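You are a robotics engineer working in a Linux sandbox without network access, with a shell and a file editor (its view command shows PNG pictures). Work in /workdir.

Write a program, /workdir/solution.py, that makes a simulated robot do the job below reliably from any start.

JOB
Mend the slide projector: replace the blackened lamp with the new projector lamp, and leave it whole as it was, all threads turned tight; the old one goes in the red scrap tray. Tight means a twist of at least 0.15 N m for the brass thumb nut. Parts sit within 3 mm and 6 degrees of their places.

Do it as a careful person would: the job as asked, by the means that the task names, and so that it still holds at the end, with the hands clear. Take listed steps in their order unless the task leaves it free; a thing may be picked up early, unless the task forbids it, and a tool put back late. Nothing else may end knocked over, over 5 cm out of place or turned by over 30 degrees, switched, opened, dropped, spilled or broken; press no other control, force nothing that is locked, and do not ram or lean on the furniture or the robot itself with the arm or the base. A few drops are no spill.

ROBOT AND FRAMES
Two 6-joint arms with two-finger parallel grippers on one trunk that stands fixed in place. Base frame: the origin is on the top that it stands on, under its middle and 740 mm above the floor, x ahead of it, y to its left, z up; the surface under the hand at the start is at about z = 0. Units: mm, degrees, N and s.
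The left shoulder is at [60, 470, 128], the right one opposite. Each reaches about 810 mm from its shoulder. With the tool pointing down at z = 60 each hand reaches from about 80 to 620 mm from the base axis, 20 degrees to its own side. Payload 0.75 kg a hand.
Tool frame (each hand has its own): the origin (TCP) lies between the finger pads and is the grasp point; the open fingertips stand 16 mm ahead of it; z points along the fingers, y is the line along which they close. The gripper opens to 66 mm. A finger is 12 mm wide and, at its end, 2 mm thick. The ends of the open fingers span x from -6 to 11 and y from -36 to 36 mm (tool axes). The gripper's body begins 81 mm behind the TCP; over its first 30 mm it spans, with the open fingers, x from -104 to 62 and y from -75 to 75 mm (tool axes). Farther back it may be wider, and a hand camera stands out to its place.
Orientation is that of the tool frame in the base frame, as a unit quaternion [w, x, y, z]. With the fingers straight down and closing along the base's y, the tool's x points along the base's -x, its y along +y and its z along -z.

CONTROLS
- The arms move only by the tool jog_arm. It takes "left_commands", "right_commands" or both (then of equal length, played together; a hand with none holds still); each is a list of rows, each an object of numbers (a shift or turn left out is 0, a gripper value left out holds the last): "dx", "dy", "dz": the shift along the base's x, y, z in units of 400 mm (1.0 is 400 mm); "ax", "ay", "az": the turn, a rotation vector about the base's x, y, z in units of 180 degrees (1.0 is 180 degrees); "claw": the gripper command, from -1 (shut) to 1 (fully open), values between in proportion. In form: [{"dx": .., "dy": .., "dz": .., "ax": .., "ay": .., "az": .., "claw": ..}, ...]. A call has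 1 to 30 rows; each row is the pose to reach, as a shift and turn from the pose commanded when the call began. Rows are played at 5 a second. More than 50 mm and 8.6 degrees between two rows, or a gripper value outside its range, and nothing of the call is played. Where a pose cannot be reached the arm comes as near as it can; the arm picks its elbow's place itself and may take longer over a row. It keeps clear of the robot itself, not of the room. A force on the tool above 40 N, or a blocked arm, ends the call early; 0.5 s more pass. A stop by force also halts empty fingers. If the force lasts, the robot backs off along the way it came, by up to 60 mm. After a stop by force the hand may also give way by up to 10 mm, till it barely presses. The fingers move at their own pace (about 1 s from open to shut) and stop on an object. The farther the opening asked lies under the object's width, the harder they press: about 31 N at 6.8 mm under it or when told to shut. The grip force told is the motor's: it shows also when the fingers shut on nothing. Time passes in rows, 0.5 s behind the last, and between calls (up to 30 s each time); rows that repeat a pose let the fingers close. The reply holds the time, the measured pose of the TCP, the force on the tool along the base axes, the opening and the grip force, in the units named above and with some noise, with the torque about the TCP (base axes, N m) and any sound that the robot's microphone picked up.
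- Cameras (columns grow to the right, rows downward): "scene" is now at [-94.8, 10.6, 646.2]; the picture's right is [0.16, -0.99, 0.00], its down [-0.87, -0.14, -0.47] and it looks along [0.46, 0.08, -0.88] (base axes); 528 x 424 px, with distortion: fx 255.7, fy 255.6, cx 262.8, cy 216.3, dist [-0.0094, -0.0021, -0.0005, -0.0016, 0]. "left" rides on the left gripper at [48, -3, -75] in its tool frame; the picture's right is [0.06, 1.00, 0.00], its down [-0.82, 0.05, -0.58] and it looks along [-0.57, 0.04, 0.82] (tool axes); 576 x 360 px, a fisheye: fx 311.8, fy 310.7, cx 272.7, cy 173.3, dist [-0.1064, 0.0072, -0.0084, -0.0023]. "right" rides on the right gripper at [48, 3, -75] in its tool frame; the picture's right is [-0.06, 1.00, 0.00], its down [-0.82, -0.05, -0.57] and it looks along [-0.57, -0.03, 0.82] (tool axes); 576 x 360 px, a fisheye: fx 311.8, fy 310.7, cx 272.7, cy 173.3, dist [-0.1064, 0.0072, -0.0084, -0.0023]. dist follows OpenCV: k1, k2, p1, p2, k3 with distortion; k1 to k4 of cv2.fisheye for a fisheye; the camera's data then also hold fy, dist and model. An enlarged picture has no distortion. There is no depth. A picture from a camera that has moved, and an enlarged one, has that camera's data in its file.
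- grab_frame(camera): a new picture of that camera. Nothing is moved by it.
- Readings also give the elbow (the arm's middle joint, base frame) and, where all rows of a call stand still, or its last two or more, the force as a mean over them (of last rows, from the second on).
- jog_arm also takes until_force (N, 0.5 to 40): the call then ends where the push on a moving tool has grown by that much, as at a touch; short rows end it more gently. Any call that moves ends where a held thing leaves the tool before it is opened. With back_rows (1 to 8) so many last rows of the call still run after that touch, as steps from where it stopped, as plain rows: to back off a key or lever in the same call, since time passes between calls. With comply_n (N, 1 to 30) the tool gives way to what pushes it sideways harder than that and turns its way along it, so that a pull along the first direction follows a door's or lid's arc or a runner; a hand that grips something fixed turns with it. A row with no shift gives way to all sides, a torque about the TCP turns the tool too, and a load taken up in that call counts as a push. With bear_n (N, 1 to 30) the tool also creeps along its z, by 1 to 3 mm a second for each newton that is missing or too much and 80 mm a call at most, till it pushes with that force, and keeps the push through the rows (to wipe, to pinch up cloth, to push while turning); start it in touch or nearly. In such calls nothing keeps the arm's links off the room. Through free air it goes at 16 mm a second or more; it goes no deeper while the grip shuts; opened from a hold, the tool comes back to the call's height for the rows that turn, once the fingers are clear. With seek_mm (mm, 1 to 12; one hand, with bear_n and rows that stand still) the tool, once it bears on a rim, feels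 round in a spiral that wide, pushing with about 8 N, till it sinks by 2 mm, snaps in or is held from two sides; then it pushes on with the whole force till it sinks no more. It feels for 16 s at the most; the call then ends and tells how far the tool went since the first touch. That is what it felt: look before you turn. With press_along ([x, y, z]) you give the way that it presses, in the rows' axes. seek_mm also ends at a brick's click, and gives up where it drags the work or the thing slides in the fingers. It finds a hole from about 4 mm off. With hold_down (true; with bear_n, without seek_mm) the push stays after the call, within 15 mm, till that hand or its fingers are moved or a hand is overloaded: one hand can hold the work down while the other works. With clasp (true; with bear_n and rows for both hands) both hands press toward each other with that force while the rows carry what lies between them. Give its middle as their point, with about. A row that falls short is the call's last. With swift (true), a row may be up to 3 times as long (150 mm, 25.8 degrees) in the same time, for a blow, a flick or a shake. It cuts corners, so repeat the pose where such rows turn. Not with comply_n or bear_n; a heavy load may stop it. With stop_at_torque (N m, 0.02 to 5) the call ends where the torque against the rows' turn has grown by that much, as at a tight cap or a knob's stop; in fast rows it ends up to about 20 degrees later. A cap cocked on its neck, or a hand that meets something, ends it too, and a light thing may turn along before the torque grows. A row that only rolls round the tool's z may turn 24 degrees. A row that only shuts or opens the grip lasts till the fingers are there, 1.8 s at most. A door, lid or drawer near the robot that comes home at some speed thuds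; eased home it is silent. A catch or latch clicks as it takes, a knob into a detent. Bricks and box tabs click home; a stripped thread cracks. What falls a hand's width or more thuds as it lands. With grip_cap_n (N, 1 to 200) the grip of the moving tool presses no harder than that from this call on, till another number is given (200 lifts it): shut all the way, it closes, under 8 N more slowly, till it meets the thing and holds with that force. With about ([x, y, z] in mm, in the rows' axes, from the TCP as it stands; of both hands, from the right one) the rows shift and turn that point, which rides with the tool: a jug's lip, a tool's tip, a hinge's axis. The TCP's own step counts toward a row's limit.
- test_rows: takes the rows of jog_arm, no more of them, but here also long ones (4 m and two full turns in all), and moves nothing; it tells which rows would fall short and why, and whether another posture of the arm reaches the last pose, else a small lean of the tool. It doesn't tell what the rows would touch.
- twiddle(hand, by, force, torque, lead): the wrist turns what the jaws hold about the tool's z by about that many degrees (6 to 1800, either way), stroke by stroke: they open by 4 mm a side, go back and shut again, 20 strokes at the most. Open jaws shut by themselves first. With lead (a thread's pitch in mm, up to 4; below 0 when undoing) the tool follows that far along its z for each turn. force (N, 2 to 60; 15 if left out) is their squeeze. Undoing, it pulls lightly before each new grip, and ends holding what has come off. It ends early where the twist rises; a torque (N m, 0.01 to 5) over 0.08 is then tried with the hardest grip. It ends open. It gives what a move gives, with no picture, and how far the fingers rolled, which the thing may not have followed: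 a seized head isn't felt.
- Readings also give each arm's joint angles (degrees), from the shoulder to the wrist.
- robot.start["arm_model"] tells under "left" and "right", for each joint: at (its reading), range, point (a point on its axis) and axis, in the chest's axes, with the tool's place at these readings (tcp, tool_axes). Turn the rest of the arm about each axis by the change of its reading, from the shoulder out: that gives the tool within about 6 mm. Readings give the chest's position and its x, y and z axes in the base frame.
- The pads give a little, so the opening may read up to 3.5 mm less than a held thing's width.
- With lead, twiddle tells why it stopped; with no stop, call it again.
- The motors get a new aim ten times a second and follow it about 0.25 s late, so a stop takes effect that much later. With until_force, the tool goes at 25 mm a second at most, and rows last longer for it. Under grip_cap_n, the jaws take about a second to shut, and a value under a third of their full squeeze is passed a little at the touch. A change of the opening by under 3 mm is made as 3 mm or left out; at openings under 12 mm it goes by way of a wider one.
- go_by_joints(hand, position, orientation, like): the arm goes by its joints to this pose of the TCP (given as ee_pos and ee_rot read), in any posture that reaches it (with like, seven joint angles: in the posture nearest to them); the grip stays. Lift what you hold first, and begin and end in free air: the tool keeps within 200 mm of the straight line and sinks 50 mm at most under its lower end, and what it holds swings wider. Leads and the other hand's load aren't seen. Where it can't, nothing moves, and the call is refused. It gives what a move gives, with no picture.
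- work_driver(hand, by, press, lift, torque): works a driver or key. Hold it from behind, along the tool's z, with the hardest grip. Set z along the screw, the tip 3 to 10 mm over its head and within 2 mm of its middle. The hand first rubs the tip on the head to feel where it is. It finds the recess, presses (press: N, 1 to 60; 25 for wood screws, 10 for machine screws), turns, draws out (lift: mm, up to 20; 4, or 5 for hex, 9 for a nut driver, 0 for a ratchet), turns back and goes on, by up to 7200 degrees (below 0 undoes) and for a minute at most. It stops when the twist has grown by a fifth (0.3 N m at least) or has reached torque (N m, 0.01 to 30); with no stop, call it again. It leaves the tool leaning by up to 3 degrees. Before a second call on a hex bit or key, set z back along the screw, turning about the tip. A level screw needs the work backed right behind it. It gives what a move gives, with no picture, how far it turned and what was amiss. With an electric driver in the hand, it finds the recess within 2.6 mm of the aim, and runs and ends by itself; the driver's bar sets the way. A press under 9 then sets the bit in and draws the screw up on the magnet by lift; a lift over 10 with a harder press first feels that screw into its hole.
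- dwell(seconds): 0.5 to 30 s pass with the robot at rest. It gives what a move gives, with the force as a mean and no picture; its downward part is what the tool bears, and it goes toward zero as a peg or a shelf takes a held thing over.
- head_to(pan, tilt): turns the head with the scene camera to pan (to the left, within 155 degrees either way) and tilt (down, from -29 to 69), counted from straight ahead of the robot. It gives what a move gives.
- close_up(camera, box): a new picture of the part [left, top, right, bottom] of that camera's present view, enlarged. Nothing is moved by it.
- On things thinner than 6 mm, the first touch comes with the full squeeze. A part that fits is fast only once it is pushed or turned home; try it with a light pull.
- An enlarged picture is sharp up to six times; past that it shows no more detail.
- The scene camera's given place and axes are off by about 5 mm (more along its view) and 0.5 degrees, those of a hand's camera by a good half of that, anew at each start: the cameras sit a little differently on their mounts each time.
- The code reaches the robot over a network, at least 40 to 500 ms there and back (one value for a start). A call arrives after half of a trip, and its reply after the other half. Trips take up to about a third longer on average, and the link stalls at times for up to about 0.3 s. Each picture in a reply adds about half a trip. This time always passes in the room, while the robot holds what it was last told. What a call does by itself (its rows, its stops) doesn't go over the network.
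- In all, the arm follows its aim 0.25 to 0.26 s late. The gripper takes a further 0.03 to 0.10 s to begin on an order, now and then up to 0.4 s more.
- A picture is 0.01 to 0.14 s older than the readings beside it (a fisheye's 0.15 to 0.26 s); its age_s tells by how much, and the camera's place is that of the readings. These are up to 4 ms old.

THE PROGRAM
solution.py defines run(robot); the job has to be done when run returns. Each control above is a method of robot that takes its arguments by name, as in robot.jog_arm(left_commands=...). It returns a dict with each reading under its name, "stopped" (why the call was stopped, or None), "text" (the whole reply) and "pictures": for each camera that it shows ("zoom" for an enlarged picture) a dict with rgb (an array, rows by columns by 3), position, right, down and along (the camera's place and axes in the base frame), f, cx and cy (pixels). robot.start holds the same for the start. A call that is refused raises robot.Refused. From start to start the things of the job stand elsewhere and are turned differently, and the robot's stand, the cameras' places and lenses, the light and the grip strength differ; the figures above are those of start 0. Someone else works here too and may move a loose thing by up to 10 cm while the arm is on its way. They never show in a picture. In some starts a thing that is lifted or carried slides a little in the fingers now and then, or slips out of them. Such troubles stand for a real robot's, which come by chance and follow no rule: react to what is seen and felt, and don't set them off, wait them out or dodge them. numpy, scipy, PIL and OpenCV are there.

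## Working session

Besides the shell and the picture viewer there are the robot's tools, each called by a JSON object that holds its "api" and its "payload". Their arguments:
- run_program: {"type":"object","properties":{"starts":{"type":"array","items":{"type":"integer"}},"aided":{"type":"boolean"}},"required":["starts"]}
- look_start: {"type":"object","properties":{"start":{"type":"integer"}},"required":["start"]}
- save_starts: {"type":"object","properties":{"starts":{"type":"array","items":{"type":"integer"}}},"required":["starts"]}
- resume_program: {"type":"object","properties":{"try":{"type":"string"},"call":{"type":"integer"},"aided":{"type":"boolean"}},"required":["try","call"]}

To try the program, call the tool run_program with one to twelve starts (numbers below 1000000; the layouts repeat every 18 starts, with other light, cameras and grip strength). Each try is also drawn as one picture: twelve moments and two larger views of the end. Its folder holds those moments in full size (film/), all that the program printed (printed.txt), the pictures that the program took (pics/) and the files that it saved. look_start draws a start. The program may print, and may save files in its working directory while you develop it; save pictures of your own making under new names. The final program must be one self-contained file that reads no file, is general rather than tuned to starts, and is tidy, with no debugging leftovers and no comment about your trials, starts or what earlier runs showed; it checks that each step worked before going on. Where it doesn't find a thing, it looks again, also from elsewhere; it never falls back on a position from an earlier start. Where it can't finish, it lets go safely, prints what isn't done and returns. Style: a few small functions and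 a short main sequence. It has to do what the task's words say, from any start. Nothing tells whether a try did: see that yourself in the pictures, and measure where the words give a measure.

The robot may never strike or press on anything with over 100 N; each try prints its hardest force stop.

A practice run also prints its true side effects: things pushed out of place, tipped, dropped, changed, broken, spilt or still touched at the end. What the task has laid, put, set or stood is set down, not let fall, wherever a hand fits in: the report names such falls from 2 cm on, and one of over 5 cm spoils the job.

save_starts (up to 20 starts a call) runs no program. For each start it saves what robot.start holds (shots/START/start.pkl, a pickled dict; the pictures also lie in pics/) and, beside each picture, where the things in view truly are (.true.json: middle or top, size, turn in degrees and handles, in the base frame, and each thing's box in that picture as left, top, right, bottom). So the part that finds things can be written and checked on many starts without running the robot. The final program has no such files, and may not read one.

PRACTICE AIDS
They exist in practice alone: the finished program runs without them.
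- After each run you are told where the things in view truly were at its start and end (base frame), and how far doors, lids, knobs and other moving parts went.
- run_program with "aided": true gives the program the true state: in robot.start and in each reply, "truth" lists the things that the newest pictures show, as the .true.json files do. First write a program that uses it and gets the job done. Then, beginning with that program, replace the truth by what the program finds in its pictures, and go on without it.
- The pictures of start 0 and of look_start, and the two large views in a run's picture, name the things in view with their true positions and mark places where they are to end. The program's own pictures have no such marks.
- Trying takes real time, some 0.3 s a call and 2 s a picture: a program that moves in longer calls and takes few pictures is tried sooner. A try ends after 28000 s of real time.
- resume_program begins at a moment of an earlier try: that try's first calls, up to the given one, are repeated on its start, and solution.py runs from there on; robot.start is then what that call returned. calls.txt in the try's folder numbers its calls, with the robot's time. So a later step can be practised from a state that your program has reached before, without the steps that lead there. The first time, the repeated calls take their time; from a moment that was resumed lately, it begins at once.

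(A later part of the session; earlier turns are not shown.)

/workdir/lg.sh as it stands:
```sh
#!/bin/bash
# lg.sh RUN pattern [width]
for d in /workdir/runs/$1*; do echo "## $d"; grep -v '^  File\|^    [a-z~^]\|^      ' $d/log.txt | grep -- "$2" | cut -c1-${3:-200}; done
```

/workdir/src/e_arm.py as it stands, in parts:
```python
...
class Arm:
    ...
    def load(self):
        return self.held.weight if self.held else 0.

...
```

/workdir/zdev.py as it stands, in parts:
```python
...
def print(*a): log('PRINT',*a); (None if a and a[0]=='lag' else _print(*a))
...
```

{"api": "run_program", "payload": {"starts": [1,2,8,9], "aided": true}}

```text
start 1: the program ran to its end; ended at 862 s after 631 calls; force stops 0; side effects: none; picture: runs/024_start1/film.png
truly, at the start (base frame, mm): slide projector middle [185.0, 13.0, 87.0], turned -84.0 degrees; lamp hood middle [179.0, 79.0, 107.0], turned -84.0 degrees; new projector lamp middle [196.0, -228.0, 24.0], turned -127.0 degrees; brass thumb nut middle [141.0, 75.0, 178.0], turned -84.0 degrees; brass thumb nut middle [217.0, 83.0, 178.0], turned -84.0 degrees; scrap top [173.0, 290.0, 4.0], turned -111.0 degrees; red scrap tray middle [173.0, 290.0, 15.0], turned -111.0 degrees; projector leaflet middle [555.0, 399.0, 133.0], turned -96.0 degrees; spare lamp parts board middle [169.0, -263.0, 11.0], turned -74.0 degrees
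truly, at the end (base frame, mm): slide projector middle [185.0, 13.0, 87.0], turned -84.0 degrees; lamp chimney middle [178.0, 80.0, 84.0], turned -81.0 degrees; copper heat baffle middle [178.0, 80.0, 147.0], turned -84.0 degrees; lamp hood middle [178.0, 78.0, 106.0], turned -84.0 degrees; new projector lamp middle [179.0, 79.0, 79.0], turned -7.0 degrees; brass thumb nut middle [141.0, 75.0, 178.0], turned -45.0 degrees; brass thumb nut middle [216.0, 83.0, 178.0], turned -48.0 degrees; blackened lamp middle [156.0, 301.0, 20.0], turned 161.0 degrees; scrap top [173.0, 291.0, 4.0], turned -111.0 degrees; projector leaflet middle [555.0, 399.0, 133.0], turned -96.0 degrees; red scrap tray middle [173.0, 291.0, 15.0], turned -111.0 degrees; spare lamp parts board middle [169.0, -263.0, 11.0], turned -74.0 degrees; toaster browning dial middle [80.0, 732.0, 38.0], turned to 100.0 degrees (shut 0.0, open 250.0)
truly, parts that move: toaster browning dial turns from 0 (shut) to 250 (open) degrees: 100 at the start, 100 to 100 on the way, 100 at the end; toaster cancel button slides from 0 (shut) to 2 (open) mm: -0 at the start, -0 to -0 on the way, -0 at the end
Trouble: it found no way there; nothing moved
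Done.

start 2: the program ran to its end; ended at 408 s after 258 calls; force stops 0; side effects: pj blown is still touched; picture: runs/024_start2/film.png
truly, at the start (base frame, mm): slide projector middle [246.0, 37.0, 87.0], turned -114.0 degrees; lamp hood middle [273.0, 97.0, 107.0], turned -114.0 degrees; new projector lamp middle [270.0, -278.0, 24.0], turned 91.0 degrees; brass thumb nut middle [239.0, 113.0, 178.0], turned -114.0 degrees; brass thumb nut middle [308.0, 81.0, 178.0], turned -114.0 degrees; scrap top [224.0, 345.0, 4.0], turned -68.0 degrees; red scrap tray middle [224.0, 345.0, 15.0], turned -68.0 degrees; spare lamp parts board middle [233.0, -244.0, 11.0], turned -77.0 degrees; projector leaflet middle [543.0, 413.0, 133.0], turned -89.0 degrees
truly, at the end (base frame, mm): slide projector middle [246.0, 37.0, 87.0], turned -114.0 degrees; lamp chimney middle [100.0, 40.0, 50.0], turned -93.0 degrees; copper heat baffle middle [357.0, 383.0, 9.0], turned -71.0 degrees; lamp hood middle [0.0, 138.0, 73.0], turned -155.0 degrees; new projector lamp middle [270.0, -278.0, 24.0], turned 91.0 degrees; brass thumb nut middle [339.0, 242.0, 16.0], turned -16.0 degrees; brass thumb nut middle [101.0, 99.0, 16.0], turned -68.0 degrees; blackened lamp middle [227.0, 417.0, 103.0], turned -167.0 degrees; scrap top [224.0, 345.0, 4.0], turned -68.0 degrees; red scrap tray middle [224.0, 345.0, 15.0], turned -68.0 degrees; projector leaflet middle [543.0, 413.0, 133.0], turned -89.0 degrees; toaster browning dial middle [80.0, 731.0, 38.0], turned to 100.0 degrees (shut 0.0, open 250.0); spare lamp parts board middle [233.0, -244.0, 11.0], turned -77.0 degrees
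truly, parts that move: toaster browning dial turns from 0 (shut) to 250 (open) degrees: 100 at the start, 100 to 100 on the way, 100 at the end
Trouble: it found no way there; nothing moved
Trouble: it found no way there; nothing moved
Not done: scrap the old lamp, fit the new lamp, fit the chimney, fit the heat baffle, fit the hood, fit the thumb nut, fit the thumb nut, draw back

start 8: the program ran to its end; ended at 392 s after 299 calls; force stops 0; side effects: pj lamp is still touched; picture: runs/024_start8/film.png
truly, at the start (base frame, mm): slide projector middle [291.0, 11.0, 87.0], turned 102.0 degrees; lamp hood middle [304.0, -53.0, 107.0], turned 102.0 degrees; new projector lamp middle [316.0, 172.0, 16.0], turned -130.0 degrees; brass thumb nut middle [341.0, -46.0, 178.0], turned 102.0 degrees; brass thumb nut middle [267.0, -61.0, 178.0], turned 102.0 degrees; scrap top [41.0, -166.0, 4.0], turned 72.0 degrees; spare lamp parts board middle [442.0, 297.0, 11.0], turned 18.0 degrees; red scrap tray middle [41.0, -166.0, 15.0], turned 72.0 degrees
truly, at the end (base frame, mm): slide projector middle [291.0, 11.0, 87.0], turned 102.0 degrees; lamp chimney middle [177.0, -141.0, 50.0], turned 113.0 degrees; copper heat baffle middle [139.0, 20.0, 9.0], turned 122.0 degrees; lamp hood middle [218.0, -238.0, 73.0], turned 97.0 degrees; new projector lamp middle [317.0, 171.0, 46.0], turned -128.0 degrees; brass thumb nut middle [336.0, -184.0, 16.0], turned -149.0 degrees; brass thumb nut middle [158.0, -63.0, 16.0], turned -170.0 degrees; blackened lamp middle [53.0, -178.0, 20.0], turned 152.0 degrees; scrap top [41.0, -166.0, 4.0], turned 73.0 degrees; spare lamp parts board middle [442.0, 297.0, 11.0], turned 18.0 degrees;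 red scrap tray middle [41.0, -166.0, 15.0], turned 73.0 degrees
truly, parts that move: toaster browning dial turns from 0 (shut) to 250 (open) degrees: 100 at the start, 100 to 100 on the way, 100 at the end; toaster cancel button slides from 0 (shut) to 2 (open) mm: -0 at the start, -0 to -0 on the way, -0 at the end; toaster lever slides from 0 (shut) to 76 (open) mm: -0 at the start, -0 to -0 on the way, -0 at the end
Trouble: it found no way there; nothing moved
Trouble: it found no way there; nothing moved
Not done: fit the new lamp, fit the chimney, fit the heat baffle, fit the hood, fit the thumb nut, fit the thumb nut, draw back

start 9: the program ran to its end; ended at 536 s after 389 calls; force stops 0; side effects: none; picture: runs/024_start9/film.png
truly, at the start (base frame, mm): slide projector middle [215.0, 179.0, 87.0], turned 9.0 degrees; lamp hood middle [150.0, 168.0, 107.0], turned 9.0 degrees; new projector lamp middle [489.0, 305.0, 24.0], turned -119.0 degrees; brass thumb nut middle [156.0, 130.0, 178.0], turned 9.0 degrees; brass thumb nut middle [144.0, 205.0, 178.0], turned 9.0 degrees; scrap top [25.0, -204.0, 4.0], turned 26.0 degrees; spare lamp parts board middle [483.0, 269.0, 11.0], turned 55.0 degrees
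truly, at the end (base frame, mm): slide projector middle [215.0, 179.0, 87.0], turned 9.0 degrees; lamp chimney middle [337.0, 322.0, 50.0], turned 55.0 degrees; copper heat baffle middle [179.0, 40.0, 9.0], turned 8.0 degrees; lamp hood middle [356.0, 423.0, 73.0], turned 73.0 degrees; new projector lamp middle [150.0, 168.0, 79.0], turned 92.0 degrees; brass thumb nut middle [19.0, 240.0, 16.0], turned 15.0 degrees; brass thumb nut middle [258.0, 343.0, 16.0], turned 119.0 degrees; blackened lamp middle [24.0, -201.0, 20.0], turned 117.0 degrees; scrap top [25.0, -203.0, 4.0], turned 26.0 degrees; spare lamp parts board middle [480.0, 266.0, 11.0], turned 56.0 degrees; projector leaflet middle [-230.0, 29.0, 133.0], turned 41.0 degrees; red scrap tray middle [25.0, -203.0, 15.0], turned 26.0 degrees
truly, parts that move: toaster browning dial turns from 0 (shut) to 250 (open) degrees: 100 at the start, 100 to 100 on the way, 100 at the end; toaster cancel button slides from 0 (shut) to 2 (open) mm: -0 at the start, -0 to -0 on the way, -0 at the end; toaster lever slides from 0 (shut) to 76 (open) mm: -0 at the start, -0 to -0 on the way, -0 at the end
Trouble: the fingers met something at the new lamp
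Trouble: the new lamp does not sit right
Not done: fit the new lamp, fit the chimney, fit the heat baffle, fit the hood, fit the thumb nut, fit the thumb nut, draw back
```

```bash
cd /workdir; ./lg.sh 024 'STEP\|PRINT\|MISFIT\|END\|REFUSED' 130
```

```text
## /workdir/runs/024_start1
===== STEP 0 prepare [] t 0 cpu 0
===== STEP 1 take_off ['thumb nut'] t 39.1 cpu 5
===== STEP 2 take_off ['thumb nut'] t 128.3 cpu 5
===== STEP 3 take_off ['hood'] t 218.8 cpu 6
===== STEP 4 take_off ['heat baffle'] t 257.0 cpu 7
===== STEP 5 take_off ['chimney'] t 287.2 cpu 8
===== STEP 6 throw_out ['old lamp'] t 322.2 cpu 9
REFUSED go_by_joints it found no way there; nothing moved swing<swing<put
PRINT Trouble: it found no way there; nothing moved
===== STEP 7 put_on ['new lamp'] t 372.9 cpu 21
MISFIT new lamp [2.  0.3] [-0.05 -0.    2.02  0.29 -0.06  0.11]
===== STEP 8 put_on ['chimney'] t 441.9 cpu 24
MISFIT chimney [1.  0.4] [-0.72 -0.18  0.43  0.42 -0.03 -0.89]
===== STEP 9 put_on ['heat baffle'] t 489.1 cpu 25
MISFIT heat baffle [0.5 0.5] [-0.45 -0.13 -0.35  0.05  0.4   0.21]
===== STEP 10 put_on ['hood'] t 525.6 cpu 26
MISFIT hood [1.5 0. ] [ 1.22 -0.82  0.37  0.03  0.01  0.01]
===== STEP 11 put_on ['thumb nut'] t 582.5 cpu 31
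MISFIT thumb nut [1.1 0.2] [-0.09  0.44  1.02  0.25 -0.01  0.06]
===== STEP 12 put_on ['thumb nut'] t 717.5 cpu 33
MISFIT thumb nut [1.3 0.9] [-0.69 -0.06  1.18 -0.67  0.66  0.05]
===== STEP 13 finish [] t 859.1 cpu 35
PRINT Done.
END t 861.8 cpu 35
## /workdir/runs/024_start2
===== STEP 0 prepare [] t 0 cpu 0
===== STEP 1 take_off ['thumb nut'] t 47.8 cpu 8
===== STEP 2 take_off ['thumb nut'] t 154.1 cpu 8
===== STEP 3 take_off ['hood'] t 258.9 cpu 10
===== STEP 4 take_off ['heat baffle'] t 300.9 cpu 10
===== STEP 5 take_off ['chimney'] t 339.5 cpu 11
===== STEP 6 throw_out ['old lamp'] t 381.3 cpu 12
REFUSED go_by_joints it found no way there; nothing moved swing<swing<put
PRINT Trouble: it found no way there; nothing moved
REFUSED go_by_joints it found no way there; nothing moved swing<swing<put
PRINT Trouble: it found no way there; nothing moved
PRINT Not done: scrap the old lamp, fit the new lamp, fit the chimney, fit the heat baffle, fit the hood, fit the thumb nut, fit t
END t 407.1 cpu 13
## /workdir/runs/024_start8
===== STEP 0 prepare [] t 0 cpu 0
===== STEP 1 take_off ['thumb nut'] t 38.7 cpu 4
===== STEP 2 take_off ['thumb nut'] t 132.2 cpu 5
===== STEP 3 take_off ['hood'] t 218.3 cpu 6
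===== STEP 4 take_off ['heat baffle'] t 253.2 cpu 7
===== STEP 5 take_off ['chimney'] t 282.0 cpu 8
===== STEP 6 throw_out ['old lamp'] t 319.6 cpu 9
===== STEP 7 put_on ['new lamp'] t 358.1 cpu 12
REFUSED go_by_joints it found no way there; nothing moved swing<swing<hand_over
PRINT Trouble: it found no way there; nothing moved
REFUSED go_by_joints it found no way there; nothing moved swing<swing<rest
PRINT Trouble: it found no way there; nothing moved
PRINT Not done: fit the new lamp, fit the chimney, fit the heat baffle, fit the hood, fit the thumb nut, fit the thumb nut, draw b
END t 391.6 cpu 13
## /workdir/runs/024_start9
===== STEP 0 prepare [] t 0 cpu 0
===== STEP 1 take_off ['thumb nut'] t 41.7 cpu 7
===== STEP 2 take_off ['thumb nut'] t 141.1 cpu 9
===== STEP 3 take_off ['hood'] t 238.8 cpu 10
===== STEP 4 take_off ['heat baffle'] t 277.0 cpu 11
===== STEP 5 take_off ['chimney'] t 309.2 cpu 13
===== STEP 6 throw_out ['old lamp'] t 349.2 cpu 15
===== STEP 7 put_on ['new lamp'] t 410.4 cpu 16
PRINT Trouble: the fingers met something at the new lamp
MISFIT new lamp [4.1 1.3] [ 0.72 -1.01  3.77  0.7  -1.04  0.4 ]
PRINT Trouble: the new lamp does not sit right
PRINT Not done: fit the new lamp, fit the chimney, fit the heat baffle, fit the hood, fit the thumb nut, fit the thumb nut, draw b
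END t 535.4 cpu 20
```

```bash
cd /workdir; ./lg.sh 024_start1 '' 165 | sed -n '/STEP 11/,$p' | grep 'lag6\|STOP\|^nut\|roll' | sed 's/<tighten<screw_on//' | cut -c1-130 | grep -v 'w33\|w32' | awk '/lag6/{printf "%s %s %s| ",$2,$3,$6; next}{print "\n"$0}' | grep -v '^$'
```

```text
615.4 l roll P[ -0.5  37.8 195.7] ln[0.3 0.9] j6 -159 lag[-1.3 -0.7  1.  -0.9] F[2.1, -2.4, 9.1] Mz0.04 w22.8/13.8  
nut [  0.1   37.98 167.66]
626.7 l roll P[  0.7  37.7 196.5] ln[-0.1 -0.2] j6 -158 lag[ 3.1 -1.7  7.5 -0.5] F[-1.9, 1.5, 2.1] Mz0.07 w23.1/10.0  
637.4 l roll P[ -0.6  37.3 195.4] ln[ 0.3 -0.2] j6 -159 lag[ 1.8  1.3 11.7 -0.1] F[0.1, -2.9, 0.6] Mz0.06 w23.1/9.5  
648.0 l roll P[  1.1  38.  194.9] ln[-0.   0.2] j6 -158 lag[-0.4 -2.4  6.9 -0.9] F[-0.3, 2.1, 0.3] Mz0.06 w23.1/10.0  
nut [  0.26  37.89 165.14]
660.9 l roll P[  0.2  37.4 193.7] ln[0.4 0.3] j6 -157 lag[-1.8  0.9 11.5 -0.8] F[2.5, -6.6, -0.1] Mz0.07 w22.8/9.3  
672.1 l roll P[  0.2  37.  192.3] ln[-0.5 -0.2] j6 -157 lag[ 3.6 -1.8  7.4 -0.4] F[-2.1, 1.9, 3.2] Mz0.06 w23.1/9.7  
682.0 l roll P[ -0.5  35.2 191.9] ln[ 0.2 -0.1] j6 -112 lag[-0.  -1.1  9.6 -0.1] F[-0.8, 0.3, 0.5] Mz-0.09 w23.1/10.0 stopped in r
STOP the left arm was stopped: stopped in row 15 (left hand): the torque grew by the amount asked; the commanded pose is now the m
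nut [  0.18  38.54 163.43]
0.94 -15.55 0.11]| 0.77 -19.72 0.1]| 0.92 -23.57 0.2]| 0.91 -27.57 0.23]| 1.1 -31.39 0.26]| 1.0 -35.49 0.29]| 0.75 -39.73 0.21]| 0.91 -43.58 0.31]| 1.21 -47.27 0.35]| 1.85 -50.64 0.36]| 1.75 -54.73 0.42]| 1.44 -59.04 0.46]| 1.68 -62.8 0.41]| 1.52 -66.97 0.34]| 1.65 -70.84 0.32]| 1.37 -75.11 0.31]| 1.44 -79.05 0.35]| 1.54 -82.95 0.43]| 1.67 -86.82 0.42]| 1.43 -91.06 0.3]| 
751.4 l roll P[ -2.  -38.6 191.1] ln[-0.4 -1.4] j6 -161 lag[-0.6 -0.4  1.6 -0.5] F[0.9, -1.8, 9.1] Mz0.06 w21.1/12.7  
nut [  0.29 -37.61 167.2 ]
763.6 l roll P[ -0.3 -39.7 198.6] ln[ 0.3 -0. ] j6 -159 lag[ 0.2 -2.2 12.8 -0.4] F[-0.8, 1.2, 0.3] Mz0.07 w23.1/10.2  
774.1 l roll P[ -0.8 -39.8 191.3] ln[-0.6 -0.3] j6 -158 lag[ 4.1  0.   4.3 -0.1] F[-1.6, 1.9, 2.8] Mz0.09 w23.1/9.4  
784.5 l roll P[ -0.8 -39.7 193.5] ln[-0.1 -0.3] j6 -159 lag[ 3.6  1.8 10.6 -0.4] F[-0.2, -6.2, -0.1] Mz0.1 w23.1/9.5  
nut [  0.12 -38.32 164.87]
795.6 l roll P[  0.7 -38.8 191.7] ln[-0.4  0.1] j6 -158 lag[-1.4 -4.4  8.2 -0.9] F[0.5, 0.7, 0.0] Mz0.04 w23.1/9.4  
807.5 l roll P[ -1.1 -39.6 192.6] ln[-0. -0.] j6 -158 lag[ 3.8  1.7 10.4  0. ] F[0.7, -6.8, 0.2] Mz0.09 w23.1/10.3  
816.9 l roll P[  2.8 -37.9 191.2] ln[ 0.3 -0.3] j6 -158 lag[ 1.8 -1.3  7.4 -0.6] F[-1.1, 1.1, -0.9] Mz0.14 w23.4/10.6  
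nut [ -0.02 -38.3  162.02]
824.0 l roll P[ -0.9 -37.2 191.1] ln[-0.   0.3] j6 133 lag[-0.1 -0.8  9.5 -0. ] F[0.3, 0.1, -0.2] Mz-0.18 w23.4/10.4 stopped in ro
STOP the left arm was stopped: stopped in row 4 (left hand): the torque grew by the amount asked; the commanded pose is now the me
nut [  0.17 -38.17 163.02]
1.55 130.99 0.23]| 1.86 127.29 0.37]| 1.79 123.23 0.37]| 1.71 119.15 0.33]| 2.0 115.44 0.4]| 1.54 110.98 0.33]| 1.69 107.13 0.37]| 1.76 103.19 0.28]| 1.76 99.2 0.24]| 1.89 95.33 0.34]| 2.16 91.6 0.38]| 2.01 87.44 0.54]| 2.01 83.45 0.38]| 2.2 79.64 0.32]| 2.01 75.45 0.3]| 2.28 71.72 0.33]| 2.19 67.63 0.45]| 2.41 63.85 0.54]| 2.24 59.68 0.4]| 1.81 55.25 0.35]| 
```

```bash
cd /workdir; ./lg.sh 024_start9 '' 190 | sed -n '/STEP 7/,$p' | sed 's/ j6 [-0-9]*//; s/Mz[^ ]* //' | cut -c1-160 | grep -v 'jaws<grip'
```

```text
===== STEP 7 put_on ['new lamp'] t 410.4 cpu 16
413.7 r swing<swing<rest B[ 194.  -474.5  389.2] ln[ 5.  -1.5] lag F[-0.6, 0.8, -3.5] w44.6/0.1  
414.8 r swing<swing<rest B[ 281.9 -473.3  343. ] ln[ 4.8 -1.8] lag F[0.8, 0.6, 3.2] w44.6/0.1  
418.1 l swing<swing<reach B[475.5 313.4  89.4] ln[ 0.4 -0.2] lag F[-5.0, 1.7, -0.6] w44.8/0.1  
  FIT52 l look<measure<grip 0.90 n250 0.0s  | lamp board 0.96 [-1.1 -1.7  0.9 -0.7  0.3 -0.9]
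   -> lamp board [485.8 264.9   8.2] axis [ 0.02 -0.01  1.  ] yaw 55 err [-2.8  4.1  2.8]
  FIT53 l look<measure<grip 0.94 n308 0.0s  | new lamp 0.98 [-3.  -1.6  4.1  1.5  0.1  0.2]
   -> new lamp [492.  301.2  23. ] axis [-0.87  0.49  0.01] yaw 100 err [-3.   3.8  1. ]
421.6 l swing<swing<reach B[493.4 299.4  53.7] ln[-17.8   9.7] lag F[-7.4, 3.0, -0.1] w44.8/0.1  
  FIT54 l look<measure<grip 0.96 n93 0.0s  | lamp board 0.98 [-0.7  0.7  0.4  0.4  0.2  0.1]
   -> lamp board [485.  265.7   8.6] axis [ 0.02 -0.01  1.  ] yaw 55 err [-2.   3.3  2.4]
  FIT55 l look<measure<grip 0.96 n354 0.0s  | new lamp 0.98 [-0.5  0.3 -0.4 -0.5 -0.2 -0. ]
   -> new lamp [491.5 301.4  22.6] axis [-0.87  0.49  0.01] yaw 87 err [-2.5  3.6  1.4]
423.1 l go<feel<grip B[489.2 302.   41.1] ln[-18.3   9.9] lag[ 4.   0.8 16.5  0.1] F[7.8, -4.1, -1.9] w44.8/0.1  
424.2 l go<feel<grip B[487.7 303.   35.7] ln[-17.7   9.6] lag[ 3.   1.2 13.2  0.2] F[9.0, -4.0, 1.2] w44.8/0.0  
425.1 l go<feel<grip B[486.6 303.8  35.5] ln[-17.4   9.3] lag[1.6 1.8 5.1 0.6] F[6.0, -3.0, 7.3] w44.8/0.0  
PRINT Trouble: the fingers met something at the new lamp
427.0 l jaws<recover<<module> B[487.  305.8  36. ] ln[-17.1   9.4] lag[ 1.2 -0.2  4.7  0.6] F[1.9, 0.0, 2.3] w54.7/0.0  
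428.6 l go<recover<<module> B[495.6 301.6  64.4] ln[-17.2   9.4] lag[ 3.2 -3.6  7.9 -0.6] F[-7.7, 4.1, 0.4] w54.9/0.0  
431.3 l go<reach<grip B[508.9 306.4  84.5] ln[-21.8   1.7] lag[ 3.2 -1.4  8.4 -0.4] F[-9.6, 2.8, -1.2] w45.9/0.0  
  FIT56 l look<measure<grip 0.93 n259 0.2s  | lamp board 0.97 [-2.8 -3.1 -0.8 -0.6  0.3 -0.1]
   -> lamp board [482.3 262.5   7.8] axis [ 0.02 -0.    1.  ] yaw 55 err [-1.3  4.5  3.2]
  FIT57 l look<measure<grip 0.94 n324 0.0s  | new lamp 0.97 [-2.2 -2.6  0.4  1.6 -1.1  0.2]
   -> new lamp [489.3 298.8  23. ] axis [-0.87  0.49  0.  ] yaw 64 err [-1.3  3.2  1. ]
434.5 l go<reach<grip B[525.1 285.2  53.7] ln[-21.9   1.6] lag[ 2.  -2.9  8.8  0.1] F[-9.0, 4.1, 0.1] w42.8/0.0  
  FIT58 l look<measure<grip 0.85 n211 0.0s  | lamp board 0.94 [ 0.6  0.2  1.  -0.4 -1.2  0.4]
   -> lamp board [482.9 262.7   8.8] axis [0. 0. 1.] yaw 55 err [-1.9  4.3  2.2]
  FIT59 l look<measure<grip 0.92 n375 0.0s  | new lamp 0.95 [-0.1  0.1  0.1 -1.   0.1 -0. ]
   -> new lamp [489.1 298.9  23. ] axis [-0.87  0.49 -0.  ] yaw 52 err [-1.1  3.1  1. ]
436.0 l go<feel<grip B[520.3 285.6  39.4] ln[-22.5   1.1] lag[ 3.9  0.9 20.1  0.1] F[12.6, -3.5, -1.4] w42.8/0.0  
437.1 l go<feel<grip B[517.2 286.6  31.3] ln[-22.7   1.1] lag[ 3.7 -0.1 19.6  0. ] F[11.4, -4.7, -1.5] w42.8/0.1  
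438.2 l go<feel<grip B[515.9 286.8  29.3] ln[-21.8   0.7] lag[ 0.7 -3.5 13.7 -0.4] F[11.4, -2.0, 1.5] w42.8/0.1  
439.1 l go<settle<grip B[515.8 286.8  29.3] ln[-21.8   0.7] lag[ 0.8 -3.5 13.7 -0.4] F[11.1, -3.0, 1.3] w42.8/0.0  
439.9 l go<settle<grip B[515.4 286.3  29.3] ln[-21.8   0.6] lag[ 0.8 -3.4 14.  -0.5] F[11.5, -2.7, 1.6] w42.8/0.1  
441.4 l jaws<grasp<grip B[513.7 282.8  30. ] ln[-21.9   0.2] lag[ 2.4  0.1 13.3 -0.1] F[7.8, -3.4, 1.0] w27.9/25.7  
442.3 l jaws<grasp<grip B[513.7 282.9  30. ] ln[-21.9   0.2] lag[ 2.4 -0.  13.3 -0.1] F[8.1, -3.2, 0.9] w27.9/25.1  
444.0 l go<lift_out<pick B[513.7 282.8  37.2] ln[-22.2   0.4] lag[ 4.6 -1.6 19.8  0.2] F[8.7, -3.5, -1.5] w27.9/24.8  
445.3 l go<lift_out<pick B[512.6 283.2  55.2] ln[-22.2   0.5] lag[ 4.9 -2.1 22.9  0.2] F[1.3, 0.1, -4.0] w27.7/25.0  
  FIT60 l look<lift_out<pick 0.84 n374 0.0s  | new lamp 0.94 [-0.3 -2.5  1.7 -1.6  1.3  0.9]
   -> new lamp [485.5 297.3  48.1] axis [-0.86  0.51  0.02] yaw -128 inhand [ 6.   0.7 21.9] [0.95 0.03 0.32] err [-1.5  3.7  0.9]
447.6 l swing<swing<put B[324.    8.9  66.5] ln[-17.1  -6.6] lag F[5.6, -9.2, -0.8] w27.7/24.9  
  FIT61 l look<put<fetch 0.92 n370 0.0s  | new lamp 0.95 [-0.1 -0.3 -0.1 -0.1 -0.1  0.4]
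   -> new lamp [295.9  -0.5  58.7] axis [-0.95 -0.31 -0.  ] yaw 101 inhand [ 6.1  0.3 22. ] [0.95 0.03 0.32] err [0.1 1.5 0.3]
449.6 l go<put<fetch B[327.6  10.   41.6] ln[-16.6  -7.6] lag[ 2.6 -1.   6.   0.2] F[1.1, -0.4, 1.7] w27.7/25.0  
450.7 l go<feel<put B[327.8   9.9  39.9] ln[-17.   -7.5] lag[ 4.7 -4.1 10.2  0.4] F[-5.2, 6.9, 0.6] w27.7/25.0  
452.2 l go<feel<put B[327.6  10.2  34.1] ln[-16.8  -7.5] lag[-0.1 -2.9  8.7  0.1] F[0.3, -1.4, 0.9] w27.7/25.1  
453.4 l go<feel<put B[327.7   9.9  33.9] ln[-16.8  -7.6] lag[ 1.7 -5.2 11.  -0.3] F[-2.1, 3.3, 0.1] w27.7/24.9  
454.4 l go<feel<put B[328.6   8.6  33.6] ln[-16.6  -7.9] lag[ 1.4 -4.7  8.8  0.1] F[-4.5, 5.4, -0.1] w27.7/25.2  
455.9 l go<feel<put B[325.9  11.9  26.9] ln[-17.3  -7.1] lag[ 1.6 -4.6  8.3 -0.2] F[-1.9, 4.1, 1.2] w27.7/25.2  
457.0 l go<feel<put B[328.4   9.   27. ] ln[-16.6  -7.8] lag[ 1.8 -5.1 10.3 -0.4] F[-1.4, 2.2, -0.1] w27.7/24.7  
458.1 l go<feel<put B[328.3   9.1  26.1] ln[-16.7  -7.6] lag[ 1.2 -4.5  8.8 -0.4] F[-1.9, 3.9, 0.6] w27.7/24.5  
459.6 l go<feel<put B[327.9   9.5  22.9] ln[-17.  -8.] lag[-0.8 -2.6  5.  -0.5] F[-0.8, 1.8, 6.0] w27.7/25.0  
460.7 l go<feel<put B[328.5   8.5  23.3] ln[-16.8  -8. ] lag[ 1.8 -4.7  6.5 -0.2] F[-4.0, 4.7, 4.3] w27.7/24.8  
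461.6 l go<put<fetch B[328.6   8.2  23.4] ln[-16.7  -8.2] lag[ 2.1 -4.8  9.3 -0.1] F[-4.3, 5.6, 0.5] w27.7/24.8  
463.6 l jaws<let_go<put B[327.6   9.3  23.3] ln[-17.   -7.8] lag[ 3.1 -5.9  9.3  0. ] F[-3.1, 2.5, -0.2] w41.8/0.0  
465.2 l go<let_go<put B[339.6  15.   59.5] ln[-17.5  -7.6] lag[ 5.2 -3.3 24.8  0.4] F[0.9, -0.8, -3.1] w41.8/0.0  
  FIT62 l look<put<fetch 0.88 n356 0.2s  | new lamp 0.99 [-4.   8.5 -2.7  0.4 -0.  -0.6]
   -> new lamp [297.    7.1  15.3] axis [-0.95 -0.31 -0.  ] yaw 89 err [1.  1.9 0.7]
467.9 l swing<swing<rest B[284.9 469.8 344.2] ln[5.6 0.5] lag F[2.5, -0.8, 3.4] w41.8/0.1  
471.0 r swing<swing<reach B[258.8 -78.2 296.3] ln[-0.2 -0.1] lag F[-4.1, -8.0, -5.2] w44.6/0.0  
472.5 r swing<swing<reach B[304.5   9.   83.6] ln[0.1 0.2] lag F[0.4, 0.6, 1.7] w44.6/0.0  
  FIT63 r look<measure<grip 0.95 n310 0.0s  | new lamp 0.97 [ 3.2  1.4 -0.6 -0.1  0.8  0.4]
   -> new lamp [300.1   8.5  14.7] axis [-0.95 -0.32  0.01] yaw 162 err [-2.1  0.5  1.3]
475.0 r go<reach<grip B[309.8  11.2  48.1] ln[-0.3 -0.3] lag[ 3.6 -0.2  5.8  0.1] F[-0.8, 0.2, 2.3] w44.6/0.1  
  FIT64 r look<measure<grip 0.96 n349 0.0s  | new lamp 0.98 [ 0.2 -0.6  0.3  2.3  0.9 -0.1]
   -> new lamp [300.3   7.8  15. ] axis [-0.95 -0.32  0.01] yaw 123 err [-2.3  1.2  1. ]
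476.4 r go<settle<grip B[310.5   8.1  45.2] ln[-1.5  1.8] lag[ 4.4  2.3 21.  -0.1] F[4.7, 9.3, -1.2] w44.6/0.0  
477.3 r go<settle<grip B[309.1   8.7  46.1] ln[-1.6  1.8] lag[-1.1  5.5 22.4  0.3] F[3.2, 4.7, -1.6] w44.6/0.0  
478.2 r go<settle<grip B[307.4   8.   46.3] ln[-2.   1.6] lag[ 0.6  6.3 23.3  0.4] F[1.1, 0.4, -3.5] w44.6/0.1  
479.1 r go<settle<grip B[308.6  10.3  49.4] ln[-1.5  2.4] lag[ 1.   4.2 21.3 -0.1] F[2.8, 6.7, -1.8] w44.6/0.1  
480.0 r go<settle<grip B[308.4   9.1  49.5] ln[-1.4  2. ] lag[0.8 3.2 6.5 0.1] F[-1.4, -0.2, 1.6] w44.6/0.0  
480.9 r go<feel<grip B[309.4  10.8  42.6] ln[-1.3  2.3] lag[-0.7  2.2  4.5  0.5] F[0.0, 0.7, 2.5] w44.6/0.1  
481.8 r go<feel<grip B[309.3  10.4  33.1] ln[-1.3  2.3] lag[-0.3  2.7  5.   0.4] F[0.6, 0.6, 2.3] w44.6/0.0  
482.6 r go<feel<grip B[309.5  10.6  24.1] ln[-1.3  2.4] lag[-0.7  2.9  5.1  0.3] F[0.7, 0.5, 2.1] w44.6/0.1  
483.5 r go<settle<grip B[308.4  11.   21.9] ln[-1.7  2.3] lag[-1.4  3.7  7.6  0.1] F[-1.1, -3.5, 1.1] w44.6/0.1  
485.0 r jaws<grasp<grip B[307.8  10.2  21.9] ln[-1.8  2. ] lag[-0.8  4.5  7.6  0.2] F[-0.5, -2.0, 2.7] w30.4/25.4  
485.9 r jaws<grasp<grip B[307.8  10.2  21.9] ln[-1.8  2. ] lag[-0.8  4.5  7.6  0.2] F[-1.0, -3.3, 2.7] w30.4/25.8  
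488.6 r go<lift_out<pick B[308.   11.   29.5] ln[-1.8  1.8] lag[ 1.1  7.8 26.9  0.3] F[1.4, 0.7, -3.5] w30.4/26.4  
489.9 r go<lift_out<pick B[308.7  10.4  51.5] ln[-1.7  2. ] lag[ 5.7  4.5 26.1 -0. ] F[1.0, 1.5, -3.7] w30.4/26.0  
  FIT65 r look<lift_out<pick 0.95 n319 0.0s  | new lamp 0.97 [ 1.   0.  -0.7  0.1  0.1 -0.2]
   -> new lamp [300.4   8.2  45.4] axis [-0.95 -0.32  0.01] yaw 128 inhand [ 9.4 -0.2 37.7] [ 1. -0.  0.] err [-2.4  0.8 -0.4]
492.3 r swing<swing<hand_over B[267.  -14.1 287.8] ln[-15.7  37.6] lag F[4.2, 6.4, 2.7] w30.4/26.0  
  FIT66 r look<hand_over<fetch 0.92 n316 0.0s  | new lamp 0.96 [ 0.1  0.  -0.1 -0.1  0.2  0.1]
   -> new lamp [263.   -5.6 288.8] axis [-0.28  0.64  0.71] yaw 113 inhand [ 9.5 -0.1 37.6] [ 1. -0.  0.] err [-2.   1.6 -0.8]
496.1 l swing<swing<reach B[236.6  56.6 360.9] ln[ 16.1 -37. ] lag F[-2.2, 4.5, -3.1] w45.7/0.2  
  FIT67 l look<measure<grip 0.94 n254 0.0s  | new lamp 0.97 [-1.9  0.7  0.6 -0.9 -0.3 -0.3]
   -> new lamp [261.   -5.  289.4] axis [-0.28  0.66  0.7 ] yaw 113 inhand [ 9.  -1.7 36.3] [ 1.   -0.    0.02] err [-0.   1.  -1.4]
498.6 l go<reach<grip B[243.5  35.5 336.2] ln[ 16.2 -37.5] lag[-0.8 -1.1  4.6 -0.4] F[0.2, 0.4, 3.5] w45.7/0.1  
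  FIT68 l look<measure<grip 0.96 n285 0.0s  | new lamp 0.99 [ 0.1 -0.8 -0.4 -0.3  0.6  0.5]
   -> new lamp [261.1  -5.7 289. ] axis [-0.28  0.66  0.7 ] yaw 114 inhand [ 9.3 -2.  37.1] [ 1.   -0.02  0.02] err [-0.1  1.7 -1. ]
499.9 l go<settle<grip B[243.9  34.1 335.7] ln[ 16.2 -37.7] lag[1.4 0.9 5.6 0.4] F[0.1, -1.1, 2.9] w45.7/0.1  
500.9 l go<feel<grip B[245.8  29.1 328.4] ln[ 15.8 -37.6] lag[2.1 0.2 6.3 0.1] F[0.1, 0.3, 1.2] w45.7/0.1  
501.8 l go<feel<grip B[249.1  23.2 324.2] ln[ 16.1 -37.8] lag[ 2.3 -1.1 11.5  0.3] F[-2.3, 4.3, -2.3] w45.7/0.0  
502.7 l go<feel<grip B[251.7  17.7 318.2] ln[ 16.2 -37.8] lag[ 1.8 -1.5 11.6  0.2] F[-2.1, 5.5, -1.5] w45.7/0.1  
503.6 l go<settle<grip B[252.4  17.  319.3] ln[ 16.5 -38. ] lag[ 0.6 -0.9 10.5 -0.2] F[-1.1, 2.6, -1.5] w45.7/0.0  
504.5 l go<settle<grip B[250.5  16.4 317.4] ln[ 15.7 -37.9] lag[ 1.8 -0.3 10.8  0.3] F[-2.3, 4.9, -3.1] w45.7/0.0  
505.8 l jaws<grasp<grip B[251.3  17.3 317.4] ln[ 15.7 -37.8] lag[ 1.1 -1.2 10.8  0.2] F[-0.7, 3.3, 0.2] w30.6/25.9  
506.7 l jaws<grasp<grip B[251.3  17.2 317.5] ln[ 15.7 -37.8] lag[ 1.1 -1.1 10.7  0.2] F[-0.9, 2.2, -0.3] w30.6/25.9  
507.8 r jaws<hand_over<fetch B[267.2 -14.9 288.9] ln[-15.6  37.9] lag[-1.1 -3.1 15.1 -0.5] F[4.4, 5.1, 2.3] w44.5/0.1  
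509.5 r go<hand_over<fetch B[280.7 -44.3 322.4] ln[-15.3  38.2] lag[-2.4 -4.2 20.3 -0.4] F[0.3, 0.9, -3.9] w44.5/0.0  
511.8 r swing<swing<rest B[ 281.9 -474.6  344.1] ln[ 5.1 -1.7] lag F[3.1, 1.3, 2.7] w44.5/0.1  
  FIT69 l look<hand_over<fetch 0.93 n294 0.0s  | new lamp 0.95 [-0.   0.  -0.4  0.2  0.2 -0.1]
   -> new lamp [261.6  -6.6 289.6] axis [-0.28  0.66  0.7 ] yaw -142 inhand [ 0.4  0.3 65.3] [ 0.  0. -1.] err [-0.6  1.6 -0.6]
515.0 l swing<swing<lower_in P[ -0.9   2.7 265.9] ln[0.4 0.6] lag F[1.0, -4.9, 2.2] w30.6/26.1  
520.5 l go<lower_in<seat P[  1.9   3.  131.7] ln[0.1 0.5] lag[ 1.7 -0.7  1.3  0.6] F[0.0, -0.4, 1.8] w30.6/25.9  
  FIT70 l sight<lower_in<seat 0.87 n388 0.1s cam [ 0.   0.2 -0.2  0.   0.1  0.1] | new lamp 0.94 [ 0.5 -0.1  0.5  0.  -0.   0. ]
521.8 l go<feel<lower_in P[  2.8   3.5 127.5] ln[0.5 0.2] lag[-0.3 -1.4  7.  -0. ] F[1.4, -3.8, 0.5] w30.6/26.0  
523.0 l go<feel<lower_in P[  1.7   3.3 123.5] ln[ 0.3 -0.1] lag[ 0.2 -1.3  2.2 -0.2] F[-0.3, -0.9, 1.6] w30.6/26.1  
524.0 l go<feel<lower_in P[  1.8   3.2 120.5] ln[ 0.1 -0. ] lag[ 0.1 -1.2  2.2 -0.2] F[0.6, 0.2, 2.4] w30.6/26.4  
525.0 l go<feel<lower_in P[  1.7   3.1 120.4] ln[0.1 0.1] lag[ 1.5 -4.8  6.8 -0.2] F[-1.8, 4.5, 0.7] w30.6/25.9  
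526.1 l go<seat<put_on P[  1.5   2.8 121.5] ln[0.  0.1] lag[ 1.7 -4.5 11.2 -0.2] F[-0.9, 0.8, -1.0] w30.6/25.9  
528.0 l go<feel<seat P[  1.6   3.3 118.8] ln[ 0.1 -0. ] lag[ 0.9 -1.   0.8 -0.1] F[-0.6, -0.5, 6.3] w30.6/26.5  
528.9 l go<feel<seat P[  1.4   2.5 118.6] ln[ 0.1 -0.3] lag[ 1.  -0.2 -1.5  0.3] F[-0.5, -0.4, 12.5] w30.6/25.7  
529.8 l go<feel<seat P[  0.8   1.6 118.3] ln[ 0.2 -0.6] lag[ 1.5  0.8 -3.7  0.5] F[-1.1, 0.3, 15.0] w30.6/26.3  
530.9 l go<feel<seat P[  0.8   0.6 117.7] ln[ 0.1 -0.9] lag[ 2.8  2.3 -5.6  0.6] F[-2.8, 4.1, 16.6] w30.6/26.0  ['heard: snap']
531.8 l go<seat<put_on P[  0.8   1.  117.6] ln[ 0.1 -0.9] lag[ 2.9 -0.8  0.3  0.6] F[-2.2, 2.2, 11.2] w30.6/26.2  
533.7 l jaws<let_go<seat P[  1.    0.8 117.6] ln[ 0.2 -0.9] lag[ 2.6 -0.7  0.3  0.7] F[0.7, -0.2, -0.3] w44.6/0.1  
535.4 l go<let_go<seat P[  1.1   1.4 157.5] ln[ 0.2 -1.1] lag[ 1.5 -3.5 11.5  0.1] F[0.8, -0.1, -2.9] w44.6/0.0  
  FIT71 l sight<misfit<misfit 0.75 n835 0.1s cam [ 0.2 -0.3  0.4  0.  -0.  -0. ] | new lamp 0.66 [ 0.2  1.3  2.7  1.8 -0.8  0.2]
MISFIT new lamp [4.1 1.3] [ 0.72 -1.01  3.77  0.7  -1.04  0.4 ]
PRINT Trouble: the new lamp does not sit right
Traceback (most recent call last):
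<run_path>.Trouble: the new lamp does not sit right

PRINT Not done: fit the new lamp, fit the chimney, fit the heat baffle, fit the hood, fit the thumb nut, fit the thumb nut, draw back
END t 535.4 cpu 20
```

```bash
cd /workdir; tail -3 runs/024_start8/calls.txt | cut -c1-200; for s in 1 2 8; do ./lg.sh 024_start$s '' 170 | grep -B4 -A3 REFUSED | grep -v 'FIT\|->' | head -12; done; python3 - <<'E'
from off import *
for s in (2,8):
    for r in pickle.load(open(f'runs/024_start{s}/q.pkl','rb'))[-5:]: print(s,r[0],r[1],r[3].round())
E
```

```text
295 390.2 s jog_arm
296 391.6 s jog_arm
297 391.7 s close_up
343.9 l swing<swing<peer B[133.3 344.3 140.6] ln[ 0.2 -0.4] j6 3 lag F[-0.4, -2.4, 1.2] Mz0.06 w30.7/25.4  
REFUSED go_by_joints it found no way there; nothing moved swing<swing<put
PRINT Trouble: it found no way there; nothing moved
346.5 l swing<swing<peer B[202.8 355.  136.7] ln[-0.1  0.2] j6 -77 lag F[-2.9, 1.5, -2.4] Mz0.05 w30.7/26.0  
405.1 l swing<swing<peer B[229.  412.8 138.6] ln[ 0.2 -0.1] j6 -79 lag F[3.6, -1.8, 1.6] Mz0.09 w30.7/25.9  
REFUSED go_by_joints it found no way there; nothing moved swing<swing<put
PRINT Trouble: it found no way there; nothing moved
407.1 l swing<swing<peer B[229.6 413.  137.8] ln[ 0.2 -0.1] j6 -79 lag F[-1.4, 0.1, 0.8] Mz0.06 w30.7/26.3  
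REFUSED go_by_joints it found no way there; nothing moved swing<swing<put
PRINT Trouble: it found no way there; nothing moved
Traceback (most recent call last):
Refused: it found no way there; nothing moved
390.2 l go<settle<lift_out B[312.3 175.4  30.2] ln[ 10.4 -21.1] j6 -5 lag[ 0.5 -2.8  8.  -0. ] F[3.3, -3.1, -0.3] Mz0.0 w30.6/25.3  
391.6 l go<lift_out<pick B[314.2 174.   51.6] ln[ 10.7 -21. ] j6 -1 lag[ 3.4 -6.7 14.3 -0.1] F[0.8, 1.1, -4.6] Mz-0.03 w30.6/25.6  
REFUSED go_by_joints it found no way there; nothing moved swing<swing<hand_over
PRINT Trouble: it found no way there; nothing moved
REFUSED go_by_joints it found no way there; nothing moved swing<swing<rest
PRINT Trouble: it found no way there; nothing moved
Traceback (most recent call last):
Refused: it found no way there; nothing moved
2 left jaws<grasp<grip [60. 18. 88. -0. 76. 14.]
2 left go<lift_out<pick [60. 18. 86. -0. 78. 15.]
2 left go<lift_out<pick [ 60.  16.  59.  -0. 106.  15.]
2 left swing<swing<peer [ 19. -33. 137.  -1.  77. -79.]
2 left swing<swing<peer [ 19. -33. 137.  -1.  77. -79.]
8 left jaws<grasp<grip [  45.    6.  129. -158.  -25.   -6.]
8 left jaws<grasp<grip [  45.    6.  129. -158.  -25.   -6.]
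8 left go<lift_out<pick [  45.    5.  128. -159.  -27.   -5.]
8 left go<settle<lift_out [  45.    5.  129. -159.  -27.   -5.]
8 left go<lift_out<pick [  45.    2.  127. -162.  -31.   -1.]
```

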